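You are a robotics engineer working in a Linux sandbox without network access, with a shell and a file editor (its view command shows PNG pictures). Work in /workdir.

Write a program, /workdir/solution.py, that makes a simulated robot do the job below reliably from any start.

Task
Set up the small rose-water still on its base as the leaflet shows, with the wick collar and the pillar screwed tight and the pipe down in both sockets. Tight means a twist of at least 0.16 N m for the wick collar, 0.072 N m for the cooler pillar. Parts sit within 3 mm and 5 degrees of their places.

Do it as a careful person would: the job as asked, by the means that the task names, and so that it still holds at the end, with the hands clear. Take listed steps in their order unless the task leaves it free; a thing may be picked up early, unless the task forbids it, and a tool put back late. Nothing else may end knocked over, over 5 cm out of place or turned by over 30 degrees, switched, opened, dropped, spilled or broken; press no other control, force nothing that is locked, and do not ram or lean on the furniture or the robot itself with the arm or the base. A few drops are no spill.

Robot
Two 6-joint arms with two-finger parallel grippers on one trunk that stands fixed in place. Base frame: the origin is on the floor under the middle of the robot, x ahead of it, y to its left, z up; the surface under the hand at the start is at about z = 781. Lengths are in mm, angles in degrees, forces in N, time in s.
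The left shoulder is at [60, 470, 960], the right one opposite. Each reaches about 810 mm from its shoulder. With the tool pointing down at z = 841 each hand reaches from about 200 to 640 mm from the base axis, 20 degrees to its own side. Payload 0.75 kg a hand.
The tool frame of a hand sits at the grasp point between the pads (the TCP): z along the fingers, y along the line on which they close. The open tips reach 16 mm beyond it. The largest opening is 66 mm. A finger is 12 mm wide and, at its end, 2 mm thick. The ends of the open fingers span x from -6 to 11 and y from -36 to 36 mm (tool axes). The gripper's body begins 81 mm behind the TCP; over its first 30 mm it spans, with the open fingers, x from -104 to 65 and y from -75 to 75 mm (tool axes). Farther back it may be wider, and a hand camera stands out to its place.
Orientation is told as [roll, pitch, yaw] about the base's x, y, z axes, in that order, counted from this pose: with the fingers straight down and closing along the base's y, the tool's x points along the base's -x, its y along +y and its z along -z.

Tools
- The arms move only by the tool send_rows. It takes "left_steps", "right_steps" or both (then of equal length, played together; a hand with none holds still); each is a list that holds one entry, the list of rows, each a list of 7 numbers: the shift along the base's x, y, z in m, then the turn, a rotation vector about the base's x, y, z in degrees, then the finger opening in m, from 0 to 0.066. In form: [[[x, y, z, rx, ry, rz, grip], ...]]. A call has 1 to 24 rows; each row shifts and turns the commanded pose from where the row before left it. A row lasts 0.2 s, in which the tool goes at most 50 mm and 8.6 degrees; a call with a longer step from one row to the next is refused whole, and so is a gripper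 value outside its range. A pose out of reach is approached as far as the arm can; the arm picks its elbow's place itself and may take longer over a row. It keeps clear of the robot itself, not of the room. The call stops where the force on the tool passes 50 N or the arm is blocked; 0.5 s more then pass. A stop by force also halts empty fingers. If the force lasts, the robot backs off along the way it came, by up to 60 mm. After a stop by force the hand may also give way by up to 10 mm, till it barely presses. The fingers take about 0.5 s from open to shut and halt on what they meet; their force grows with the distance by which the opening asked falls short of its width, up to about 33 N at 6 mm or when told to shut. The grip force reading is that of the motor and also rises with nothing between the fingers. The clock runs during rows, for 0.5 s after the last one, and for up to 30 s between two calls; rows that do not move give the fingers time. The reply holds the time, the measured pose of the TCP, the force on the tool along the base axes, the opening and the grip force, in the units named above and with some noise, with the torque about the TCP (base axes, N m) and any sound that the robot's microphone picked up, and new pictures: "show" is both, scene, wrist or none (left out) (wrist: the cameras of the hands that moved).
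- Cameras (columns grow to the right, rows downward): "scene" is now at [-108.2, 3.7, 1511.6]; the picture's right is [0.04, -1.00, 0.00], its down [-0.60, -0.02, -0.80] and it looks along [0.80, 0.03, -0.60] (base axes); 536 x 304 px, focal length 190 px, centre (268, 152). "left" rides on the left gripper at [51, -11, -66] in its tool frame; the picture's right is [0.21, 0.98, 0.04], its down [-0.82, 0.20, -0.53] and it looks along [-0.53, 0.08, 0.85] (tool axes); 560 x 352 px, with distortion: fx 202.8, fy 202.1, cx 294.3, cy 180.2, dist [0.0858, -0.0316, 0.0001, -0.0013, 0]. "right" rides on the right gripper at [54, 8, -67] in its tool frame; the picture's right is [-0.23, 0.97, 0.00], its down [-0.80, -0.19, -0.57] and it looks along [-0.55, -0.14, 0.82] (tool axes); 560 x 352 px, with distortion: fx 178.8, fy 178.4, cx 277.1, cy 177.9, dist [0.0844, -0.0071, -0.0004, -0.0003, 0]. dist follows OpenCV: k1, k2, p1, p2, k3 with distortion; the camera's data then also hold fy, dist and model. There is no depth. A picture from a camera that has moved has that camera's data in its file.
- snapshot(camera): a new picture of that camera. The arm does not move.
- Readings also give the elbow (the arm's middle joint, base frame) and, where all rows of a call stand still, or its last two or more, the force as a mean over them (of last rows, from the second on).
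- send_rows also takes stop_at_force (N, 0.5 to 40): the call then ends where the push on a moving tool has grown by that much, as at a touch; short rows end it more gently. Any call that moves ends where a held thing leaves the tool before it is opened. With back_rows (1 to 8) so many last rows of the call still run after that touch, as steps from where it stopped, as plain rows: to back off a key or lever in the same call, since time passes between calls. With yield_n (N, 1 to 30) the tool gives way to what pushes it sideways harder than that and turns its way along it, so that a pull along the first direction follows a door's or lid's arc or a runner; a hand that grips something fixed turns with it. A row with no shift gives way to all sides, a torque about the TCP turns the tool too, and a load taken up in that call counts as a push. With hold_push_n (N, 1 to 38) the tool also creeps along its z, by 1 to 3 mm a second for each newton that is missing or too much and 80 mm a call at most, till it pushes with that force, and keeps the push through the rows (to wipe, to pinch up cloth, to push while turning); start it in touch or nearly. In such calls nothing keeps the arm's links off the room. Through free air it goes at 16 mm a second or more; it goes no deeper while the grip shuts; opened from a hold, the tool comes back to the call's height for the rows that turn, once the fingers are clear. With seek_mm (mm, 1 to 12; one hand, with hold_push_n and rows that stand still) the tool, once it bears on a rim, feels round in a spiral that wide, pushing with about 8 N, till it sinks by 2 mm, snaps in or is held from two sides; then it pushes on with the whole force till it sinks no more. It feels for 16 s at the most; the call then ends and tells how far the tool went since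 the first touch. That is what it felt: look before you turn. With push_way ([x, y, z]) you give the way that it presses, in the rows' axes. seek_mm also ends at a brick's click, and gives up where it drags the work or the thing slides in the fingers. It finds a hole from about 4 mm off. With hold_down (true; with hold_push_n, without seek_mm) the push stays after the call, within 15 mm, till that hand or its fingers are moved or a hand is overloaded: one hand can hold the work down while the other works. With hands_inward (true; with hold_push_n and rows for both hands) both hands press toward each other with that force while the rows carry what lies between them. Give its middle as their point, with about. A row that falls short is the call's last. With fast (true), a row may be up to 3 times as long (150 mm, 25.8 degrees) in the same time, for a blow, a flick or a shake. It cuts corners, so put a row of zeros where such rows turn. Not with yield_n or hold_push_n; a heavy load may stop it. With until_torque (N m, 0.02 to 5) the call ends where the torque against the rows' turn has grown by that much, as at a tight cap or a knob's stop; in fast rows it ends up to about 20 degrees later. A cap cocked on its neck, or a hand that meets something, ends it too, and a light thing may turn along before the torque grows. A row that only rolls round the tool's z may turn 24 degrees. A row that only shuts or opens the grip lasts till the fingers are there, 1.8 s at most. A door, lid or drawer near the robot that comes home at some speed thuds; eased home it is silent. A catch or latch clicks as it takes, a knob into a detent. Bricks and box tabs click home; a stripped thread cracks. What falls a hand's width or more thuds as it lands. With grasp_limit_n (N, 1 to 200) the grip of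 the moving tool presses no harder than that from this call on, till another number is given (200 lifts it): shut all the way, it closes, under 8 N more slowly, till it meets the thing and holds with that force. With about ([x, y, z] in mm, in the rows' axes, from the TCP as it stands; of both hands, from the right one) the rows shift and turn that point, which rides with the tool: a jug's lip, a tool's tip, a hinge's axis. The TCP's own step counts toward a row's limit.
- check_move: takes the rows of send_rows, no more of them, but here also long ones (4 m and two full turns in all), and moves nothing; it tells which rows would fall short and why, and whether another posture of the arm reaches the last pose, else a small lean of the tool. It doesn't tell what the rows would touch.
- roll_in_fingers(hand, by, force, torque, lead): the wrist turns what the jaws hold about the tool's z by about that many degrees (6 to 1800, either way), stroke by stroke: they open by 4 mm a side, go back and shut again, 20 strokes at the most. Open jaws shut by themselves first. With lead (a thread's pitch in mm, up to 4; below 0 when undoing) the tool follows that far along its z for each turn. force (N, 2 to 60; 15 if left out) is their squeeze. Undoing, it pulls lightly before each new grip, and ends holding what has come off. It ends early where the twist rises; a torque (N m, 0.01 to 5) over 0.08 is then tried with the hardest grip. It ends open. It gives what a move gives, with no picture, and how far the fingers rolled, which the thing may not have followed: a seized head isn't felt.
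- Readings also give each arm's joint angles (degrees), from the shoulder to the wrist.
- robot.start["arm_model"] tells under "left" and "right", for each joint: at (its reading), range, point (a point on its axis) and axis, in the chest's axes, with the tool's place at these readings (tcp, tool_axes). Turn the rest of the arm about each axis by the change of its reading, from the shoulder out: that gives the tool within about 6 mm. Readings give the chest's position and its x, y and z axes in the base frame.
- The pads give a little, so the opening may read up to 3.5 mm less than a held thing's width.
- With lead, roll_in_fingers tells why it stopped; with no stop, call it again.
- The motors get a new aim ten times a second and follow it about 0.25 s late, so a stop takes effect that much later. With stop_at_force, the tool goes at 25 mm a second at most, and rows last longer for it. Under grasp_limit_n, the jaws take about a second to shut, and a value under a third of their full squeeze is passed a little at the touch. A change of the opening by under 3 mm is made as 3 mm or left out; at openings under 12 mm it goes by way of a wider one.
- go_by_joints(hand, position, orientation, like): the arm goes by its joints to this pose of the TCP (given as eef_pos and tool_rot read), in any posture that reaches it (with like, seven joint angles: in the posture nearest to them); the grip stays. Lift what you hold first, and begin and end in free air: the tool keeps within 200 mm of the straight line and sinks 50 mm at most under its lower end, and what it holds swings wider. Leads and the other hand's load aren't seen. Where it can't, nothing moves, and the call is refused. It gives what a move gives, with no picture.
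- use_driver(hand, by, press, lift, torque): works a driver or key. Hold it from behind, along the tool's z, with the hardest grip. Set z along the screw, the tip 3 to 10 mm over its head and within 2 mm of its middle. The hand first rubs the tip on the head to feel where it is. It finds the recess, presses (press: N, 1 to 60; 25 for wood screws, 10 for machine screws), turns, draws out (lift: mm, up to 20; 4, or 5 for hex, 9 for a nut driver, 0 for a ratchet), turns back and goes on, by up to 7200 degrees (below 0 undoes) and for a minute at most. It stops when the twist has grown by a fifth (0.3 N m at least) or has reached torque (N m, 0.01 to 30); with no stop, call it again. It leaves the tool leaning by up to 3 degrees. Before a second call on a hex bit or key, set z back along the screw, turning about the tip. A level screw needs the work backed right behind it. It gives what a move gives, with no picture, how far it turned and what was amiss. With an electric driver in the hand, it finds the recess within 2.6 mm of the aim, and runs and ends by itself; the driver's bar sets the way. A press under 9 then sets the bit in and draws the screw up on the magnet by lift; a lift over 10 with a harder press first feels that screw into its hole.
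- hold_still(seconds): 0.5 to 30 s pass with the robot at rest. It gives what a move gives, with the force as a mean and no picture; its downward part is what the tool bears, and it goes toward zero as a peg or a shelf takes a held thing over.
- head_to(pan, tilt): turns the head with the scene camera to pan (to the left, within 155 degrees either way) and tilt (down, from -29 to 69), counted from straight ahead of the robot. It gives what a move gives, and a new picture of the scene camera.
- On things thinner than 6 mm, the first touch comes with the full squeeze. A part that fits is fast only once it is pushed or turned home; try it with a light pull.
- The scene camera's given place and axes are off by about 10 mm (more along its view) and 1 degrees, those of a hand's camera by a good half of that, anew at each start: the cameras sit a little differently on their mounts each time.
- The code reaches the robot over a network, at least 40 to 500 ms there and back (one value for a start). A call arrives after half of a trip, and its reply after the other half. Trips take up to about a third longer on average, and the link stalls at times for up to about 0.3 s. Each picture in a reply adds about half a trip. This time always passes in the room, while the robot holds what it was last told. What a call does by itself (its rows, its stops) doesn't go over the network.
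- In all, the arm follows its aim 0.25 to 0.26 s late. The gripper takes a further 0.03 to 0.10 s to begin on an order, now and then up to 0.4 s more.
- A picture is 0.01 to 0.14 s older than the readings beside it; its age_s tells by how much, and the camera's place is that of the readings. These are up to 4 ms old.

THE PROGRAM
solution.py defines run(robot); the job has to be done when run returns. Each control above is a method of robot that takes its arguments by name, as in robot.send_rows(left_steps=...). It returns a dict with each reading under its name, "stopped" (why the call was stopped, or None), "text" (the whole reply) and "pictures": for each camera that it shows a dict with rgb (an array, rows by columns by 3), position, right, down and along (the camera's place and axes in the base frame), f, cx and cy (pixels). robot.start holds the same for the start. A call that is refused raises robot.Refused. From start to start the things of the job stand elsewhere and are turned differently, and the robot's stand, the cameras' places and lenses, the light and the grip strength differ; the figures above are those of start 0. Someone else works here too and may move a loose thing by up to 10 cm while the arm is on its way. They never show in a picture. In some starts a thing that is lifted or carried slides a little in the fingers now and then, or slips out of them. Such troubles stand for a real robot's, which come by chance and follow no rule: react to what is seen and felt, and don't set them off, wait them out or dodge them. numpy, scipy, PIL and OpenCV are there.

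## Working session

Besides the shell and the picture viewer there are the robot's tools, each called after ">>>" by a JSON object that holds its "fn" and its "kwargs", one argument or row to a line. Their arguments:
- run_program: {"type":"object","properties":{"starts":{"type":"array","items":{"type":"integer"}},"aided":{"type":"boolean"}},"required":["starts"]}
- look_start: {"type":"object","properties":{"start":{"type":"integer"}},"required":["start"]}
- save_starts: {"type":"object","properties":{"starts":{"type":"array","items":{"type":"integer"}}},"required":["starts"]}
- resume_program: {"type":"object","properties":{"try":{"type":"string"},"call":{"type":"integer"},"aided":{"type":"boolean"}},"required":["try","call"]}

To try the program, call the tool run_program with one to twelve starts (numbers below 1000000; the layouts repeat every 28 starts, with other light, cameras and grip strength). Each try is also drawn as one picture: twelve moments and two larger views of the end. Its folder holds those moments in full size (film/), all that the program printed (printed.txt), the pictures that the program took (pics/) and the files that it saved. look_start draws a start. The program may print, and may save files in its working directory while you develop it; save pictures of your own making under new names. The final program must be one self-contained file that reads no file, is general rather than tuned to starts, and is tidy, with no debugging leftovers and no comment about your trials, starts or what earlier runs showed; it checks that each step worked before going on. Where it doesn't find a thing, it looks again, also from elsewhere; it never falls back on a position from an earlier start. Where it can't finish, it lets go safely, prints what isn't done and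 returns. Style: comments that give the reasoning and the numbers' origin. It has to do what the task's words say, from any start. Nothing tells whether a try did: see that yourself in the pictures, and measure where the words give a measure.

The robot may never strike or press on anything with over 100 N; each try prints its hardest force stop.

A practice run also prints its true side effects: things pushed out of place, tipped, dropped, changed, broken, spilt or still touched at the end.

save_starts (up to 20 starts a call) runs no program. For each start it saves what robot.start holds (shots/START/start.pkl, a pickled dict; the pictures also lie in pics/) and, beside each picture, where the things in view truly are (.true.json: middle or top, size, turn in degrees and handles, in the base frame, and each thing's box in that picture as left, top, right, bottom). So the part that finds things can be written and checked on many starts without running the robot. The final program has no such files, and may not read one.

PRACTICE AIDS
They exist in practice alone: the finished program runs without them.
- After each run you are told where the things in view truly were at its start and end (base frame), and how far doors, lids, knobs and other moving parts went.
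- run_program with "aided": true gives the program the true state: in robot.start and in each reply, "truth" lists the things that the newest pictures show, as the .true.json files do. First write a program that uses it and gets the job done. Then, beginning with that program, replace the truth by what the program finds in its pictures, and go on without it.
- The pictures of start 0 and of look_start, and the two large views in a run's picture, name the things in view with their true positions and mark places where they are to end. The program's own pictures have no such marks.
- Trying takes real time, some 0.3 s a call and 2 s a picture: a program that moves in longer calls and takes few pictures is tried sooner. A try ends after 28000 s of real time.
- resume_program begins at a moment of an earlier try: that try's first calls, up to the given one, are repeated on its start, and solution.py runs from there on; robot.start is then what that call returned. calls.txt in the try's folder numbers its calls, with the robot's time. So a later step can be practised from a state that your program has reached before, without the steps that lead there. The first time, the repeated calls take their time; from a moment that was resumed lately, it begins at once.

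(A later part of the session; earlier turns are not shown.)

>>> {"fn": "run_program", "kwargs": {
  "starts": [121,122,123,124,125,126,127,128,130,132],
  "aided": true
}}

```text
start 121: the program ran to its end; ended at 1984 s after 1105 calls; force stops 0; side effects: none; picture: runs/050_start121/film.png
truly, at the start (base frame, mm): still base middle [588.0, 6.0, 790.0], turned -71.0 degrees; spirit burner middle [389.0, 225.0, 814.0], turned 97.0 degrees; stove ring middle [558.0, 363.0, 830.0], turned -143.0 degrees; still pot middle [393.0, 362.0, 837.0], turned 120.0 degrees; petal basket middle [482.0, 257.0, 825.0], turned 152.0 degrees; onion head middle [597.0, 272.0, 835.0], turned 53.0 degrees; receiver bottle middle [504.0, -440.0, 831.0], turned -35.0 degrees; drip funnel middle [493.0, -310.0, 799.0], turned 69.0 degrees; cooler drum middle [595.0, -297.0, 825.0], turned -80.0 degrees; swan neck pipe middle [706.0, -335.0, 818.0], turned -80.0 degrees; wick collar middle [482.0, -379.0, 807.0], turned 6.0 degrees; cooler pillar middle [649.0, -416.0, 856.0], turned -175.0 degrees; still cooler board middle [600.0, -353.0, 797.0], turned -80.0 degrees; still pot board middle [484.0, 329.0, 785.0], turned -83.0 degrees
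truly, at the end (base frame, mm): still base middle [571.0, -9.0, 790.0], turned -72.0 degrees; spirit burner middle [549.0, 58.0, 803.0], turned -8.0 degrees; stove ring middle [549.0, 58.0, 826.0], turned -174.0 degrees; still pot middle [549.0, 59.0, 894.0], turned 26.0 degrees; onion head middle [548.0, 59.0, 965.0], turned -4.0 degrees; receiver bottle middle [599.0, -94.0, 822.0], turned 40.0 degrees; drip funnel middle [599.0, -93.0, 862.0], turned 129.0 degrees; cooler drum middle [616.0, -86.0, 935.0], turned -73.0 degrees; swan neck pipe middle [572.0, -17.0, 1002.0], turned -72.0 degrees; wick collar middle [549.0, 58.0, 824.0], turned -107.0 degrees; cooler pillar middle [651.0, -76.0, 871.0], turned 170.0 degrees; small green t-shirt middle [335.0, 676.0, 809.0], its own corners (two of the hem, then the upper outer ends) [[326.0, 625.0, 781.0], [317.0, 690.0, 781.0], [298.0, 755.0, 781.0], [386.0, 620.0, 781.0]], the middle of its top edge [339.0, 733.0, 802.0], 20% lying open; small wicker basket middle [330.0, 673.0, 811.0], turned -78.0 degrees; still pot board middle [484.0, 329.0, 785.0], turned -83.0 degrees; still cooler board middle [600.0, -353.0, 797.0], turned -80.0 degrees
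truly, parts that move: kitchen scale tare button slides from 0 (shut) to 2 (open) mm: -0 at the start, -0 to -0 on the way, -0 at the end
Starting over with the burner: the pot seems to have moved.
Seated the burner: 0.6 mm aside, 1.5 mm up, 0.7 degrees off.
Seated the collar: 0.0 mm aside, 3.5 mm up, 0.0 degrees off.
Tightened the collar: 1100 degrees, 0.38 N m.
Seated the burner: 0.8 mm aside, 0.9 mm up, 0.3 degrees off.
Seated the ring: 1.0 mm aside, 0.8 mm up, 0.2 degrees off.
Seated the pot: 0.7 mm aside, 0.7 mm up, 0.6 degrees off.
Seated the basket: 0.3 mm aside, -0.3 mm up, 0.6 degrees off.
Seated the head: 0.2 mm aside, 0.2 mm up, 0.4 degrees off.
Seated the pillar: 0.0 mm aside, 4.0 mm up, 0.0 degrees off.
Tightened the pillar: 1575 degrees, 0.20 N m.
Seated the bottle: 0.2 mm aside, 0.7 mm up, 0.3 degrees off.
Seated the funnel: 0.8 mm aside, -0.1 mm up, 0.7 degrees off.
Seated the drum: 0.4 mm aside, 2.0 mm up, 2.9 degrees off.
Seated the pipe: 0.3 mm aside, -0.0 mm up, 1.2 degrees off.
The still is set up.

start 122: the program ran to its end; ended at 1793 s after 1033 calls; force stops 0; side effects: none; picture: runs/050_start122/film.png
truly, at the start (base frame, mm): still base middle [518.0, 142.0, 795.0], turned -111.0 degrees; spirit burner middle [444.0, 423.0, 820.0], turned -7.0 degrees; stove ring middle [501.0, 560.0, 837.0], turned -152.0 degrees; still pot middle [375.0, 558.0, 844.0], turned -5.0 degrees; petal basket middle [355.0, 439.0, 832.0], turned -104.0 degrees; onion head middle [547.0, 434.0, 842.0], turned 93.0 degrees; receiver bottle middle [441.0, -306.0, 838.0], turned -97.0 degrees; drip funnel middle [342.0, -123.0, 798.0], turned 141.0 degrees; cooler drum middle [521.0, -143.0, 832.0], turned -85.0 degrees; swan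 neck pipe middle [633.0, -192.0, 824.0], turned -85.0 degrees; wick collar middle [407.0, -206.0, 813.0], turned 19.0 degrees; cooler pillar middle [566.0, -271.0, 864.0], turned -168.0 degrees; still cooler board middle [521.0, -201.0, 803.0], turned -85.0 degrees; still pot board middle [449.0, 518.0, 790.0], turned -85.0 degrees
truly, at the end (base frame, mm): still base middle [517.0, 138.0, 795.0], turned -111.0 degrees; stove ring middle [544.0, 207.0, 833.0], turned 122.0 degrees; still pot middle [545.0, 207.0, 903.0], turned -65.0 degrees; onion head middle [545.0, 206.0, 978.0], turned 30.0 degrees; receiver bottle middle [485.0, 51.0, 828.0], turned -5.0 degrees; drip funnel middle [484.0, 51.0, 871.0], turned 140.0 degrees; cooler drum middle [502.0, 45.0, 947.0], turned -111.0 degrees; swan neck pipe middle [513.0, 129.0, 1017.0], turned -112.0 degrees; cooler pillar middle [537.0, 31.0, 880.0], turned -83.0 degrees; still pot board middle [449.0, 518.0, 790.0], turned -85.0 degrees
truly, parts that move: kitchen scale tare button slides from 0 (shut) to 2 (open) mm: -0 at the start, -0 to -0 on the way, -0 at the end
Seated the burner: 0.8 mm aside, 1.4 mm up, 0.7 degrees off.
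Seated the collar: 0.0 mm aside, 3.8 mm up, 0.0 degrees off.
Tightened the collar: 1400 degrees, 0.31 N m.
Seated the burner: 0.2 mm aside, 0.8 mm up, 0.8 degrees off.
Seated the ring: 1.1 mm aside, 0.5 mm up, 0.6 degrees off.
Seated the pot: 1.1 mm aside, 0.7 mm up, 0.9 degrees off.
Seated the basket: 0.1 mm aside, -0.7 mm up, 0.4 degrees off.
Seated the head: 1.0 mm aside, -0.2 mm up, 0.4 degrees off.
Seated the pillar: 0.0 mm aside, 3.9 mm up, 0.0 degrees off.
Tightened the pillar: 1476 degrees, 0.13 N m.
Seated the bottle: 0.6 mm aside, 0.5 mm up, 0.1 degrees off.
Seated the funnel: 1.0 mm aside, 0.4 mm up, 0.3 degrees off.
Seated the drum: 0.4 mm aside, 1.2 mm up, 1.4 degrees off.
Seated the pipe: 0.2 mm aside, 0.3 mm up, 3.3 degrees off.
The still is set up.

start 123: the program ran to its end; ended at 1752 s after 1008 calls; force stops 0; side effects: none; picture: runs/050_start123/film.png
truly, at the start (base frame, mm): still base middle [464.0, 2.0, 791.0], turned -65.0 degrees; spirit burner middle [459.0, 249.0, 815.0], turned -44.0 degrees; stove ring middle [383.0, 369.0, 831.0], turned 117.0 degrees; still pot middle [499.0, 391.0, 839.0], turned 132.0 degrees; petal basket middle [368.0, 279.0, 827.0], turned -8.0 degrees; onion head middle [552.0, 300.0, 837.0], turned 108.0 degrees; receiver bottle middle [363.0, -365.0, 833.0], turned 60.0 degrees; drip funnel middle [348.0, -247.0, 800.0], turned -99.0 degrees; cooler drum middle [452.0, -255.0, 827.0], turned -92.0 degrees; swan neck pipe middle [556.0, -315.0, 819.0], turned -92.0 degrees; wick collar middle [330.0, -324.0, 808.0], turned 59.0 degrees; cooler pillar middle [482.0, -384.0, 858.0], turned -9.0 degrees; still cooler board middle [446.0, -312.0, 798.0], turned -92.0 degrees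; still pot board middle [454.0, 345.0, 786.0], turned -81.0 degrees
truly, at the end (base frame, mm): still base middle [469.0, 0.0, 791.0], turned -63.0 degrees; stove ring middle [437.0, 63.0, 828.0], turned 4.0 degrees; still pot middle [436.0, 63.0, 897.0], turned 116.0 degrees; onion head middle [437.0, 64.0, 969.0], turned 38.0 degrees; receiver bottle middle [509.0, -80.0, 823.0], turned 171.0 degrees; drip funnel middle [510.0, -80.0, 865.0], turned -70.0 degrees; cooler drum middle [525.0, -72.0, 939.0], turned -64.0 degrees; swan neck pipe middle [473.0, -8.0, 1007.0], turned -63.0 degrees; cooler pillar middle [558.0, -56.0, 874.0], turned -76.0 degrees; still pot board middle [454.0, 345.0, 786.0], turned -81.0 degrees; still cooler board middle [446.0, -312.0, 798.0], turned -92.0 degrees; small green t-shirt middle [337.0, 743.0, 809.0], its own corners (two of the hem, then the upper outer ends) [[320.0, 694.0, 782.0], [321.0, 760.0, 782.0], [312.0, 827.0, 782.0], [378.0, 680.0, 782.0]], the middle of its top edge [349.0, 799.0, 802.0], 20% lying open; small wicker basket middle [332.0, 741.0, 812.0], turned -87.0 degrees; saffron mortar middle [561.0, 674.0, 809.0], turned -87.0 degrees
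truly, parts that move: kitchen scale tare button slides from 0 (shut) to 2 (open) mm: -0 at the start, -0 to -0 on the way, -0 at the end
Seated the burner: 1.1 mm aside, 1.3 mm up, 0.6 degrees off.
Seated the collar: 0.0 mm aside, 4.4 mm up, 0.0 degrees off.
Tightened the collar: 1230 degrees, 0.31 N m.
Seated the burner: 0.3 mm aside, 1.0 mm up, 0.9 degrees off.
Seated the ring: 1.6 mm aside, 1.2 mm up, 0.2 degrees off.
Seated the pot: 1.3 mm aside, 0.7 mm up, 0.7 degrees off.
Seated the basket: 1.0 mm aside, -0.4 mm up, 0.2 degrees off.
Seated the head: 1.2 mm aside, 0.2 mm up, 0.7 degrees off.
Seated the pillar: 0.0 mm aside, 3.6 mm up, 0.0 degrees off.
Tightened the pillar: 1656 degrees, 0.12 N m.
Seated the bottle: 0.5 mm aside, 0.3 mm up, 0.6 degrees off.
Seated the funnel: 0.9 mm aside, -0.5 mm up, 0.1 degrees off.
Seated the drum: 0.5 mm aside, 1.8 mm up, 1.2 degrees off.
Seated the pipe: 0.1 mm aside, -0.1 mm up, 3.6 degrees off.
The still is set up.

start 124: the program ran to its end; ended at 2082 s after 1092 calls; force stops 0; side effects: none; picture: runs/050_start124/film.png
truly, at the start (base frame, mm): still base middle [581.0, -40.0, 800.0], turned -82.0 degrees; spirit burner middle [570.0, 215.0, 822.0], turned -29.0 degrees; stove ring middle [530.0, 371.0, 839.0], turned -90.0 degrees; still pot middle [713.0, 320.0, 847.0], turned -146.0 degrees; petal basket middle [469.0, 248.0, 834.0], turned 121.0 degrees; onion head middle [662.0, 218.0, 845.0], turned 28.0 degrees; receiver bottle middle [351.0, -403.0, 843.0], turned -104.0 degrees; drip funnel middle [337.0, -272.0, 803.0], turned -106.0 degrees; cooler drum middle [508.0, -315.0, 838.0], turned -117.0 degrees; swan neck pipe middle [579.0, -418.0, 830.0], turned -117.0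 degrees; wick collar middle [358.0, -331.0, 818.0], turned -18.0 degrees; cooler pillar middle [479.0, -451.0, 870.0], turned -58.0 degrees; still cooler board middle [477.0, -366.0, 808.0], turned -117.0 degrees
truly, at the end (base frame, mm): still base middle [581.0, -41.0, 800.0], turned -81.0 degrees; spirit burner middle [569.0, 33.0, 814.0], turned -110.0 degrees; stove ring middle [570.0, 32.0, 839.0], turned 117.0 degrees; still pot middle [571.0, 33.0, 910.0], turned -171.0 degrees; petal basket middle [572.0, 33.0, 937.0], turned -11.0 degrees; onion head middle [1006.0, 474.0, 813.0], turned 68.0 degrees; receiver bottle middle [351.0, -403.0, 843.0], turned -104.0 degrees; drip funnel middle [337.0, -272.0, 803.0], turned -106.0 degrees; cooler drum middle [508.0, -315.0, 838.0], turned -117.0 degrees; swan neck pipe middle [579.0, -418.0, 830.0], turned -117.0 degrees; cooler pillar middle [652.0, -126.0, 887.0], turned 177.0 degrees; still cooler board middle [477.0, -366.0, 808.0], turned -117.0 degrees
truly, parts that move: kitchen scale tare button slides from 0 (shut) to 2 (open) mm: -0 at the start, -0 to -0 on the way, -0 at the end
Seated the burner: 0.2 mm aside, 1.5 mm up, 0.6 degrees off.
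Seated the collar: 0.0 mm aside, 5.4 mm up, 0.0 degrees off.
Tightened the collar: 1330 degrees, 0.24 N m.
Seated the burner: 0.3 mm aside, 0.7 mm up, 0.0 degrees off.
Seated the ring: 1.3 mm aside, 0.6 mm up, 0.3 degrees off.
Seated the pot: 1.1 mm aside, 0.5 mm up, 0.3 degrees off.
Seated the basket: 0.3 mm aside, -0.4 mm up, 0.2 degrees off.
Seated the head: 0.6 mm aside, -0.1 mm up, 0.9 degrees off.
Seated the pillar: 0.0 mm aside, 4.1 mm up, 0.0 degrees off.
Starting over with the pillar: something was heard to fall.
Starting over with the pot: the left arm has no free way.
Seated the pot: 1.5 mm aside, 1.4 mm up, 0.6 degrees off.
Starting over with the basket: no hand can bring the basket to its place.
Starting over with the basket: no hand can bring the basket to its place.
Starting over with the basket: no hand can bring the basket to its place.
Starting over with the basket: no hand can bring the basket to its place.
Starting over with the basket: no hand can bring the basket to its place.
Stopped: no hand can bring the basket to its place. Not done: seat the basket, seat the head, tighten the pillar, seat the bottle, seat the funnel, seat the drum, seat the pipe.

start 125: the simulator could not run this start; take another

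start 126: the program ran to its end; ended at 1958 s after 1098 calls; force stops 0; side effects: none; picture: runs/050_start126/film.png
truly, at the start (base frame, mm): still base middle [509.0, 107.0, 803.0], turned -80.0 degrees; spirit burner middle [396.0, 338.0, 828.0], turned 137.0 degrees; stove ring middle [380.0, 511.0, 844.0], turned -14.0 degrees; still pot middle [523.0, 488.0, 851.0], turned 46.0 degrees; petal basket middle [465.0, 332.0, 839.0], turned 106.0 degrees; onion head middle [545.0, 375.0, 849.0], turned 79.0 degrees; receiver bottle middle [383.0, -286.0, 845.0], turned -4.0 degrees; drip funnel middle [328.0, -161.0, 807.0], turned -13.0 degrees; cooler drum middle [503.0, -155.0, 839.0], turned -92.0 degrees; swan neck pipe middle [605.0, -215.0, 832.0], turned -92.0 degrees; wick collar middle [408.0, -203.0, 821.0], turned 167.0 degrees; cooler pillar middle [532.0, -284.0, 870.0], turned 175.0 degrees; still cooler board middle [497.0, -212.0, 811.0], turned -92.0 degrees; still pot board middle [475.0, 433.0, 799.0], turned -86.0 degrees
truly, at the end (base frame, mm): still base middle [487.0, 91.0, 803.0], turned -80.0 degrees; stove ring middle [474.0, 159.0, 840.0], turned -81.0 degrees; still pot middle [474.0, 160.0, 908.0], turned -8.0 degrees; onion head middle [474.0, 161.0, 980.0], turned 2.0 degrees; receiver bottle middle [503.0, 2.0, 835.0], turned 78.0 degrees; drip funnel middle [503.0, 2.0, 876.0], turned -5.0 degrees; cooler drum middle [520.0, 7.0, 949.0], turned -81.0 degrees; swan neck pipe middle [486.0, 81.0, 1017.0], turned -81.0 degrees; cooler pillar middle [556.0, 12.0, 886.0], turned -52.0 degrees; still pot board middle [475.0, 433.0, 799.0], turned -86.0 degrees; still cooler board middle [497.0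, -212.0, 811.0], turned -92.0 degrees
truly, parts that move: kitchen scale tare button slides from 0 (shut) to 2 (open) mm: -0 at the start, -0 to -0 on the way, -0 at the end
Seated the burner: 0.3 mm aside, 1.3 mm up, 0.4 degrees off.
Seated the collar: 0.0 mm aside, 3.0 mm up, 0.0 degrees off.
Tightened the collar: 1190 degrees, 0.44 N m.
Seated the burner: 0.7 mm aside, 1.1 mm up, 0.5 degrees off.
Seated the ring: 0.5 mm aside, 0.3 mm up, 0.2 degrees off.
Seated the pot: 1.4 mm aside, 1.1 mm up, 0.6 degrees off.
Seated the basket: 0.7 mm aside, -0.4 mm up, 0.6 degrees off.
Seated the head: 0.7 mm aside, -0.4 mm up, 1.3 degrees off.
Seated the pillar: 0.0 mm aside, 3.3 mm up, 0.0 degrees off.
Tightened the pillar: 1452 degrees, 0.16 N m.
Seated the bottle: 0.2 mm aside, -0.5 mm up, 1.1 degrees off.
Seated the funnel: 0.7 mm aside, 0.6 mm up, 0.4 degrees off.
Seated the drum: 0.5 mm aside, 1.6 mm up, 1.7 degrees off.
Starting over with the pipe: the pipe does not sit right.
Seated the pipe: 0.2 mm aside, -0.5 mm up, 3.6 degrees off.
The still is set up.

start 127: the program ran to its end; ended at 1663 s after 915 calls; force stops 0; side effects: none; picture: runs/050_start127/film.png
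truly, at the start (base frame, mm): still base middle [534.0, -13.0, 789.0], turned -83.0 degrees; spirit burner middle [438.0, 240.0, 811.0], turned 82.0 degrees; stove ring middle [339.0, 357.0, 828.0], turned -35.0 degrees; still pot middle [515.0, 392.0, 836.0], turned -67.0 degrees; petal basket middle [362.0, 211.0, 823.0], turned 153.0 degrees; onion head middle [571.0, 236.0, 834.0], turned 47.0 degrees; receiver bottle middle [377.0, -404.0, 832.0], turned 87.0 degrees; drip funnel middle [313.0, -302.0, 786.0], turned -16.0 degrees; cooler drum middle [505.0, -276.0, 826.0], turned -97.0 degrees; swan neck pipe middle [606.0, -349.0, 818.0], turned -97.0 degrees; wick collar middle [394.0, -306.0, 807.0], turned -130.0 degrees; cooler pillar middle [523.0, -414.0, 859.0], turned -7.0 degrees; still cooler board middle [493.0, -335.0, 797.0], turned -97.0 degrees; still pot board middle [454.0, 306.0, 782.0], turned -83.0 degrees
truly, at the end (base frame, mm): still base middle [537.0, -15.0, 789.0], turned -82.0 degrees; spirit burner middle [526.0, 58.0, 803.0], turned -104.0 degrees; stove ring middle [526.0, 58.0, 827.0], turned 15.0 degrees; still pot middle [527.0, 58.0, 899.0], turned -66.0 degrees; onion head middle [527.0, 58.0, 974.0], turned 65.0 degrees; receiver bottle middle [550.0, -108.0, 822.0], turned -163.0 degrees; drip funnel middle [550.0, -108.0, 866.0], turned 119.0 degrees; cooler drum middle [569.0, -106.0, 943.0], turned -83.0 degrees; swan neck pipe middle [537.0, -26.0, 1014.0], turned -83.0 degrees; cooler pillar middle [607.0, -101.0, 875.0], turned 124.0 degrees; still pot board middle [454.0, 306.0, 782.0], turned -83.0 degrees; still cooler board middle [493.0, -335.0, 797.0], turned -97.0 degrees; small green t-shirt middle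 [341.0, 712.0, 807.0], its own corners (two of the hem, then the upper outer ends) [[326.0, 663.0, 779.0], [325.0, 728.0, 779.0], [313.0, 796.0, 779.0], [385.0, 651.0, 779.0]], the middle of its top edge [351.0, 768.0, 800.0], 20% lying open; saffron mortar middle [539.0, 609.0, 806.0], turned -71.0 degrees; small wicker basket middle [336.0, 710.0, 809.0], turned -85.0 degrees
truly, parts that move: kitchen scale tare button slides from 0 (shut) to 2 (open) mm: -0 at the start, -0 to -0 on the way, -0 at the end
Seated the burner: 0.4 mm aside, 1.4 mm up, 0.8 degrees off.
Seated the collar: 0.0 mm aside, 3.0 mm up, 0.0 degrees off.
Tightened the collar: 969 degrees, 0.22 N m.
Seated the burner: 0.5 mm aside, 0.4 mm up, 0.8 degrees off.
Seated the ring: 0.4 mm aside, 1.0 mm up, 0.2 degrees off.
Seated the pot: 0.5 mm aside, 0.2 mm up, 0.3 degrees off.
Seated the basket: 0.6 mm aside, -0.2 mm up, 0.2 degrees off.
Seated the head: 1.0 mm aside, 0.2 mm up, 0.9 degrees off.
Seated the pillar: 0.0 mm aside, 4.1 mm up, 0.0 degrees off.
Tightened the pillar: 1820 degrees, 0.15 N m.
Seated the bottle: 1.1 mm aside, 0.1 mm up, 0.2 degrees off.
Seated the funnel: 1.1 mm aside, -0.3 mm up, 0.7 degrees off.
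Seated the drum: 1.0 mm aside, 1.3 mm up, 0.8 degrees off.
Seated the pipe: 0.4 mm aside, -0.5 mm up, 1.6 degrees off.
The still is set up.

start 128: the simulator could not run this start; take another

start 130: the simulator could not run this start; take another

start 132: the program ran to its end; ended at 1880 s after 1075 calls; force stops 0; side effects: none; picture: runs/050_start132/film.png
truly, at the start (base frame, mm): still base middle [553.0, 84.0, 802.0], turned -69.0 degrees; spirit burner middle [479.0, 341.0, 826.0], turned -106.0 degrees; stove ring middle [345.0, 431.0, 842.0], turned -58.0 degrees; still pot middle [488.0, 501.0, 850.0], turned 31.0 degrees; petal basket middle [405.0, 280.0, 837.0], turned 121.0 degrees; onion head middle [544.0, 391.0, 848.0], turned 34.0 degrees; receiver bottle middle [528.0, -344.0, 843.0], turned -114.0 degrees; drip funnel middle [510.0, -221.0, 811.0], turned -78.0 degrees; cooler drum middle [613.0, -210.0, 838.0], turned -81.0 degrees; swan neck pipe middle [726.0, -250.0, 830.0], turned -81.0 degrees; wick collar middle [494.0, -294.0, 819.0], turned 63.0 degrees; cooler pillar middle [666.0, -331.0, 869.0], turned 62.0 degrees; still pot board middle [462.0, 409.0, 797.0], turned -61.0 degrees; still cooler board middle [618.0, -267.0, 809.0], turned -81.0 degrees
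truly, at the end (base frame, mm): still base middle [527.0, 63.0, 802.0], turned -78.0 degrees; spirit burner middle [512.0, 132.0, 815.0], turned 167.0 degrees; stove ring middle [512.0, 132.0, 839.0], turned -95.0 degrees; still pot middle [512.0, 132.0, 907.0], turned -25.0 degrees; onion head middle [511.0, 132.0, 979.0], turned 15.0 degrees; receiver bottle middle [546.0, -25.0, 834.0], turned -101.0 degrees; drip funnel middle [546.0, -25.0, 875.0], turned -104.0 degrees; cooler drum middle [564.0, -21.0, 949.0], turned -78.0 degrees; swan neck pipe middle [530.0, 53.0, 1017.0], turned -77.0 degrees; cooler pillar middle [600.0, -14.0, 884.0], turned -105.0 degrees; still pot board middle [462.0, 409.0, 797.0], turned -61.0 degrees; small green t-shirt middle [320.0, 776.0, 820.0], its own corners (two of the hem, then the upper outer ends) [[312.0, 724.0, 793.0], [302.0, 789.0, 793.0], [280.0, 854.0, 793.0], [372.0, 721.0, 793.0]], the middle of its top edge [322.0, 833.0, 813.0], 20% lying open; small wicker basket middle [315.0, 773.0, 823.0], turned -77.0 degrees
truly, parts that move: kitchen scale tare button slides from 0 (shut) to 2 (open) mm: -0 at the start, -0 to -0 on the way, -0 at the end
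Seated the burner: 0.7 mm aside, 1.1 mm up, 0.5 degrees off.
Seated the collar: 0.0 mm aside, 1.5 mm up, 0.0 degrees off.
Tightened the collar: 935 degrees, 0.32 N m.
Seated the burner: 0.5 mm aside, 0.8 mm up, 0.4 degrees off.
Seated the ring: 1.1 mm aside, 0.6 mm up, 0.5 degrees off.
Seated the pot: 0.3 mm aside, 0.9 mm up, 0.4 degrees off.
Seated the basket: 0.5 mm aside, -0.9 mm up, 0.1 degrees off.
Seated the head: 0.6 mm aside, -0.1 mm up, 1.2 degrees off.
Seated the pillar: 0.0 mm aside, 4.1 mm up, 0.0 degrees off.
Tightened the pillar: 1660 degrees, 0.22 N m.
Seated the bottle: 0.6 mm aside, -0.2 mm up, 0.9 degrees off.
Seated the funnel: 1.5 mm aside, 0.1 mm up, 1.7 degrees off.
Seated the drum: 0.6 mm aside, 0.8 mm up, 1.4 degrees off.
Seated the pipe: 0.4 mm aside, -0.2 mm up, 2.9 degrees off.
The still is set up.
```

```bash
cd /workdir && python3 dev/res.py 050; ls -d runs/050*; for s in 125 128 130; do ls runs/050_start$s 2>/dev/null | head -20; done; wc -l src/*
```

```text
050_start121  pillar 1575 stalled×3 T0.34 collar 1100 stalled×2 T0.48 | fails 1
050_start122  pillar 1476 stalled×4 T0.16 collar 1400 stalled×3 T0.31 | fails 0
050_start123  pillar 1656 stalled×5 T0.12 collar 1230 stalled×4 T0.31 pipe[-0.4 -0.1 -0.8] y0 t4 | fails 0
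050_start124  pillar 1120 stalled×0 T-0.01 collar 1330 stalled×2 T0.28 basket[ 0.3  2.7 -0. ] y70 t0 head[-367.4  500.3 -173.2] y149 t119 bottle[ 227.1 -283.8    7.9] y-23 t0 funnel[  95.5 -277.1  -75. ] y-25 t0 drum[ 164.7 -134.4 -117. ] y-36 t0 pipe[ 362.2  -61.  -197. ] y-36 t0 | fails 8
050_start125  pillar 1580 stalled×8 T0.10 collar 1031 stalled×3 T0.32 | fails 1
050_start126  pillar 1452 stalled×2 T0.20 collar 1190 stalled×3 T0.49 drum[-0.8 -0.5 -0.6] y-1 t3 pipe[ 0.4 -2.7 -0.7] y-1 t5 | fails 1
050_start127  pillar 1820 stalled×4 T0.17 collar 969 stalled×2 T0.33 | fails 0
050_start128  pillar 1660 stalled×2 T0.32 collar 1170 stalled×3 T0.60 | fails 10
050_start130  pillar 1760 stalled×3 T0.12 collar 1150 stalled×4 T0.23 | fails 4
050_start132  pillar 1660 stalled×3 T0.23 collar 935 stalled×2 T0.37 pipe[ 1.1  0.9 -0.4] y1 t4 | fails 0
runs/050_start121
runs/050_start122
runs/050_start123
runs/050_start124
runs/050_start125
runs/050_start126
runs/050_start127
runs/050_start128
runs/050_start130
runs/050_start132
cal2.pkl
dbg.txt
log.pkl
pics
printed.txt
solution.py
st_0014.pkl
st_0075.pkl
st_0106.pkl
st_0211.pkl
st_0323.pkl
st_0368.pkl
st_0410.pkl
st_0445.pkl
st_0488.pkl
st_0522.pkl
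st_0572.pkl
st_0844.pkl
st_0880.pkl
st_0916.pkl
cal2.pkl
dbg.txt
log.pkl
pics
printed.txt
solution.py
st_0014.pkl
st_0046.pkl
st_0117.pkl
st_0254.pkl
st_0257.pkl
st_0259.pkl
st_0285.pkl
st_0329.pkl
st_0395.pkl
st_0462.pkl
st_0494.pkl
st_0524.pkl
st_0566.pkl
st_0598.pkl
cal2.pkl
dbg.txt
log.pkl
pics
printed.txt
solution.py
st_0014.pkl
st_0048.pkl
st_0091.pkl
st_0168.pkl
st_0279.pkl
st_0389.pkl
st_0446.pkl
st_0474.pkl
st_0484.pkl
st_0532.pkl
st_0565.pkl
st_0575.pkl
st_0623.pkl
st_0633.pkl
   167 src/a_kinematics.py
   197 src/b_rig.py
   218 src/c_camera.py
   149 src/d_shapes.py
   246 src/e_fit.py
   315 src/f_scene.py
   134 src/g_room.py
   344 src/h_plan.py
   425 src/i_handling.py
   284 src/j_job.py
  2479 total
```

```bash
cd /workdir && for s in 125 128 130; do echo == $s; ls runs/050_start$s | tail -5 | tr '\n' ' '; echo; cat runs/050_start$s/printed.txt | cut -c1-200 | tail -22; tail -5 runs/050_start$s/dbg.txt | cut -c1-250; done
```

```text
== 125
st_0880.pkl st_0916.pkl st_1030.pkl st_1122.pkl st_1168.pkl 
Seated the burner: 0.9 mm aside, 1.4 mm up, 0.3 degrees off.
Seated the collar: 0.0 mm aside, 2.7 mm up, 0.0 degrees off.
Tightened the collar: 1031 degrees, 0.28 N m.
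Seated the burner: 0.6 mm aside, 0.9 mm up, 0.7 degrees off.
Seated the ring: 1.6 mm aside, 0.8 mm up, 0.5 degrees off.
Seated the pot: 0.4 mm aside, 1.1 mm up, 0.0 degrees off.
Seated the basket: 0.5 mm aside, -0.5 mm up, 0.1 degrees off.
Seated the head: 0.3 mm aside, -0.1 mm up, 0.6 degrees off.
Seated the pillar: 0.0 mm aside, 4.1 mm up, 0.0 degrees off.
Tightened the pillar: 1580 degrees, 0.13 N m.
Seated the bottle: 0.1 mm aside, 0.1 mm up, 0.3 degrees off.
Seated the funnel: 1.1 mm aside, -0.0 mm up, 0.5 degrees off.
Seated the drum: 0.6 mm aside, 2.0 mm up, 1.3 degrees off.
Starting over with the pipe: the pipe does not sit right.
   check pipe 0.69 418 [ 0.3 -0.3 -0.6 -0.1  0.   0.3]
   check pipe 0.69 431 [ 0.4 -0.7  0.2  0.1  0.  -0.3]
   approach [-0.3  0.4  0.3  0.5  0.8  0.9] [-10.7, 9.8, -3.5]
   grip 15.2 17.7 32.6
   inhand pipe 0.59 209 [-1.1  0.2  0.3  0.3 -1.5  0.8]
== 128
st_0657.pkl st_0902.pkl st_0958.pkl st_0996.pkl st_1118.pkl 
Seated the burner: 0.6 mm aside, 1.5 mm up, 0.3 degrees off.
Seated the collar: 0.0 mm aside, 3.5 mm up, 0.0 degrees off.
Tightened the collar: 1170 degrees, 0.50 N m.
Starting over with the burner: stopped in row 4 (right hand): the force on the tool passed its limit at 50 N (the readings are from after the stop); the commanded pose is now the measured one.
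Starting over with the burner: stopped in row 5 (right hand): the force on the tool passed its limit at 50 N (the readings are from after the stop); the commanded pose is now the measured one.
Seated the burner: 0.4 mm aside, 0.7 mm up, 0.1 degrees off.
Seated the ring: 0.6 mm aside, 1.1 mm up, 0.3 degrees off.
Starting over with the pot: the pot does not come up.
Seated the pot: 0.8 mm aside, 1.0 mm up, 0.8 degrees off.
Seated the basket: 0.7 mm aside, 0.0 mm up, 0.8 degrees off.
Seated the head: 0.9 mm aside, 0.7 mm up, 0.5 degrees off.
Seated the pillar: 0.0 mm aside, 4.1 mm up, 0.0 degrees off.
Tightened the pillar: 1660 degrees, 0.27 N m.
Seated the bottle: 0.8 mm aside, -0.3 mm up, 0.3 degrees off.
Seated the funnel: 0.9 mm aside, 0.1 mm up, 1.3 degrees off.
Seated the drum: 0.5 mm aside, 1.6 mm up, 1.9 degrees off.
   down [0.9 0.2] [3.5, -5.4, 7.0]
   pivot [-1.1 -0.   0.1  0.  -1.3 -0. ]
   down [ 0.3 -0.3] [-3.7, 3.4, 1.3]
   check base 0.64 754 [ 0.1  1.  -2.2 -0.2 -0.   0.4]
   check base 0.74 2710 [ 0.4 -0.2 -0.4 -0.   0.  -0.1]
== 130
st_0768.pkl st_0810.pkl st_1010.pkl st_1078.pkl st_1123.pkl 
Seated the burner: 0.6 mm aside, 0.9 mm up, 0.3 degrees off.
Starting over with the collar: the collar has slipped out of the fingers.
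Seated the collar: 0.0 mm aside, 2.9 mm up, 0.0 degrees off.
Tightened the collar: 1150 degrees, 0.23 N m.
Seated the burner: 0.6 mm aside, 0.6 mm up, 0.2 degrees off.
Seated the ring: 0.6 mm aside, 0.7 mm up, 0.2 degrees off.
Starting over with the pot: the pot has slipped out of the fingers.
Seated the pot: 0.7 mm aside, 0.5 mm up, 0.5 degrees off.
Starting over with the basket: the basket has slipped out of the fingers.
Starting over with the basket: the basket has slipped out of the fingers.
Seated the basket: 0.2 mm aside, -0.3 mm up, 0.4 degrees off.
Seated the head: 0.8 mm aside, 0.2 mm up, 0.4 degrees off.
Seated the pillar: 0.0 mm aside, 4.1 mm up, 0.0 degrees off.
Tightened the pillar: 1760 degrees, 0.14 N m.
Seated the bottle: 0.4 mm aside, 0.1 mm up, 0.7 degrees off.
Seated the funnel: 1.2 mm aside, 0.1 mm up, 0.1 degrees off.
   inhand drum 0.62 710 [-0.  -0.5  0.2  0.   0.1 -0. ]
   vantage [-45. -57.   1.] 0.0 1.0
   inhand drum 0.4 818 [-0.   0.4 -0.5 -0.2 -0.2  0.3]
   check base 0.5 134 [-0.9  0.5 -0.3 -0.  -0.   1.2]
   bearer pillar [-0.  -0.1  0.   0.   0.   0. ]
```

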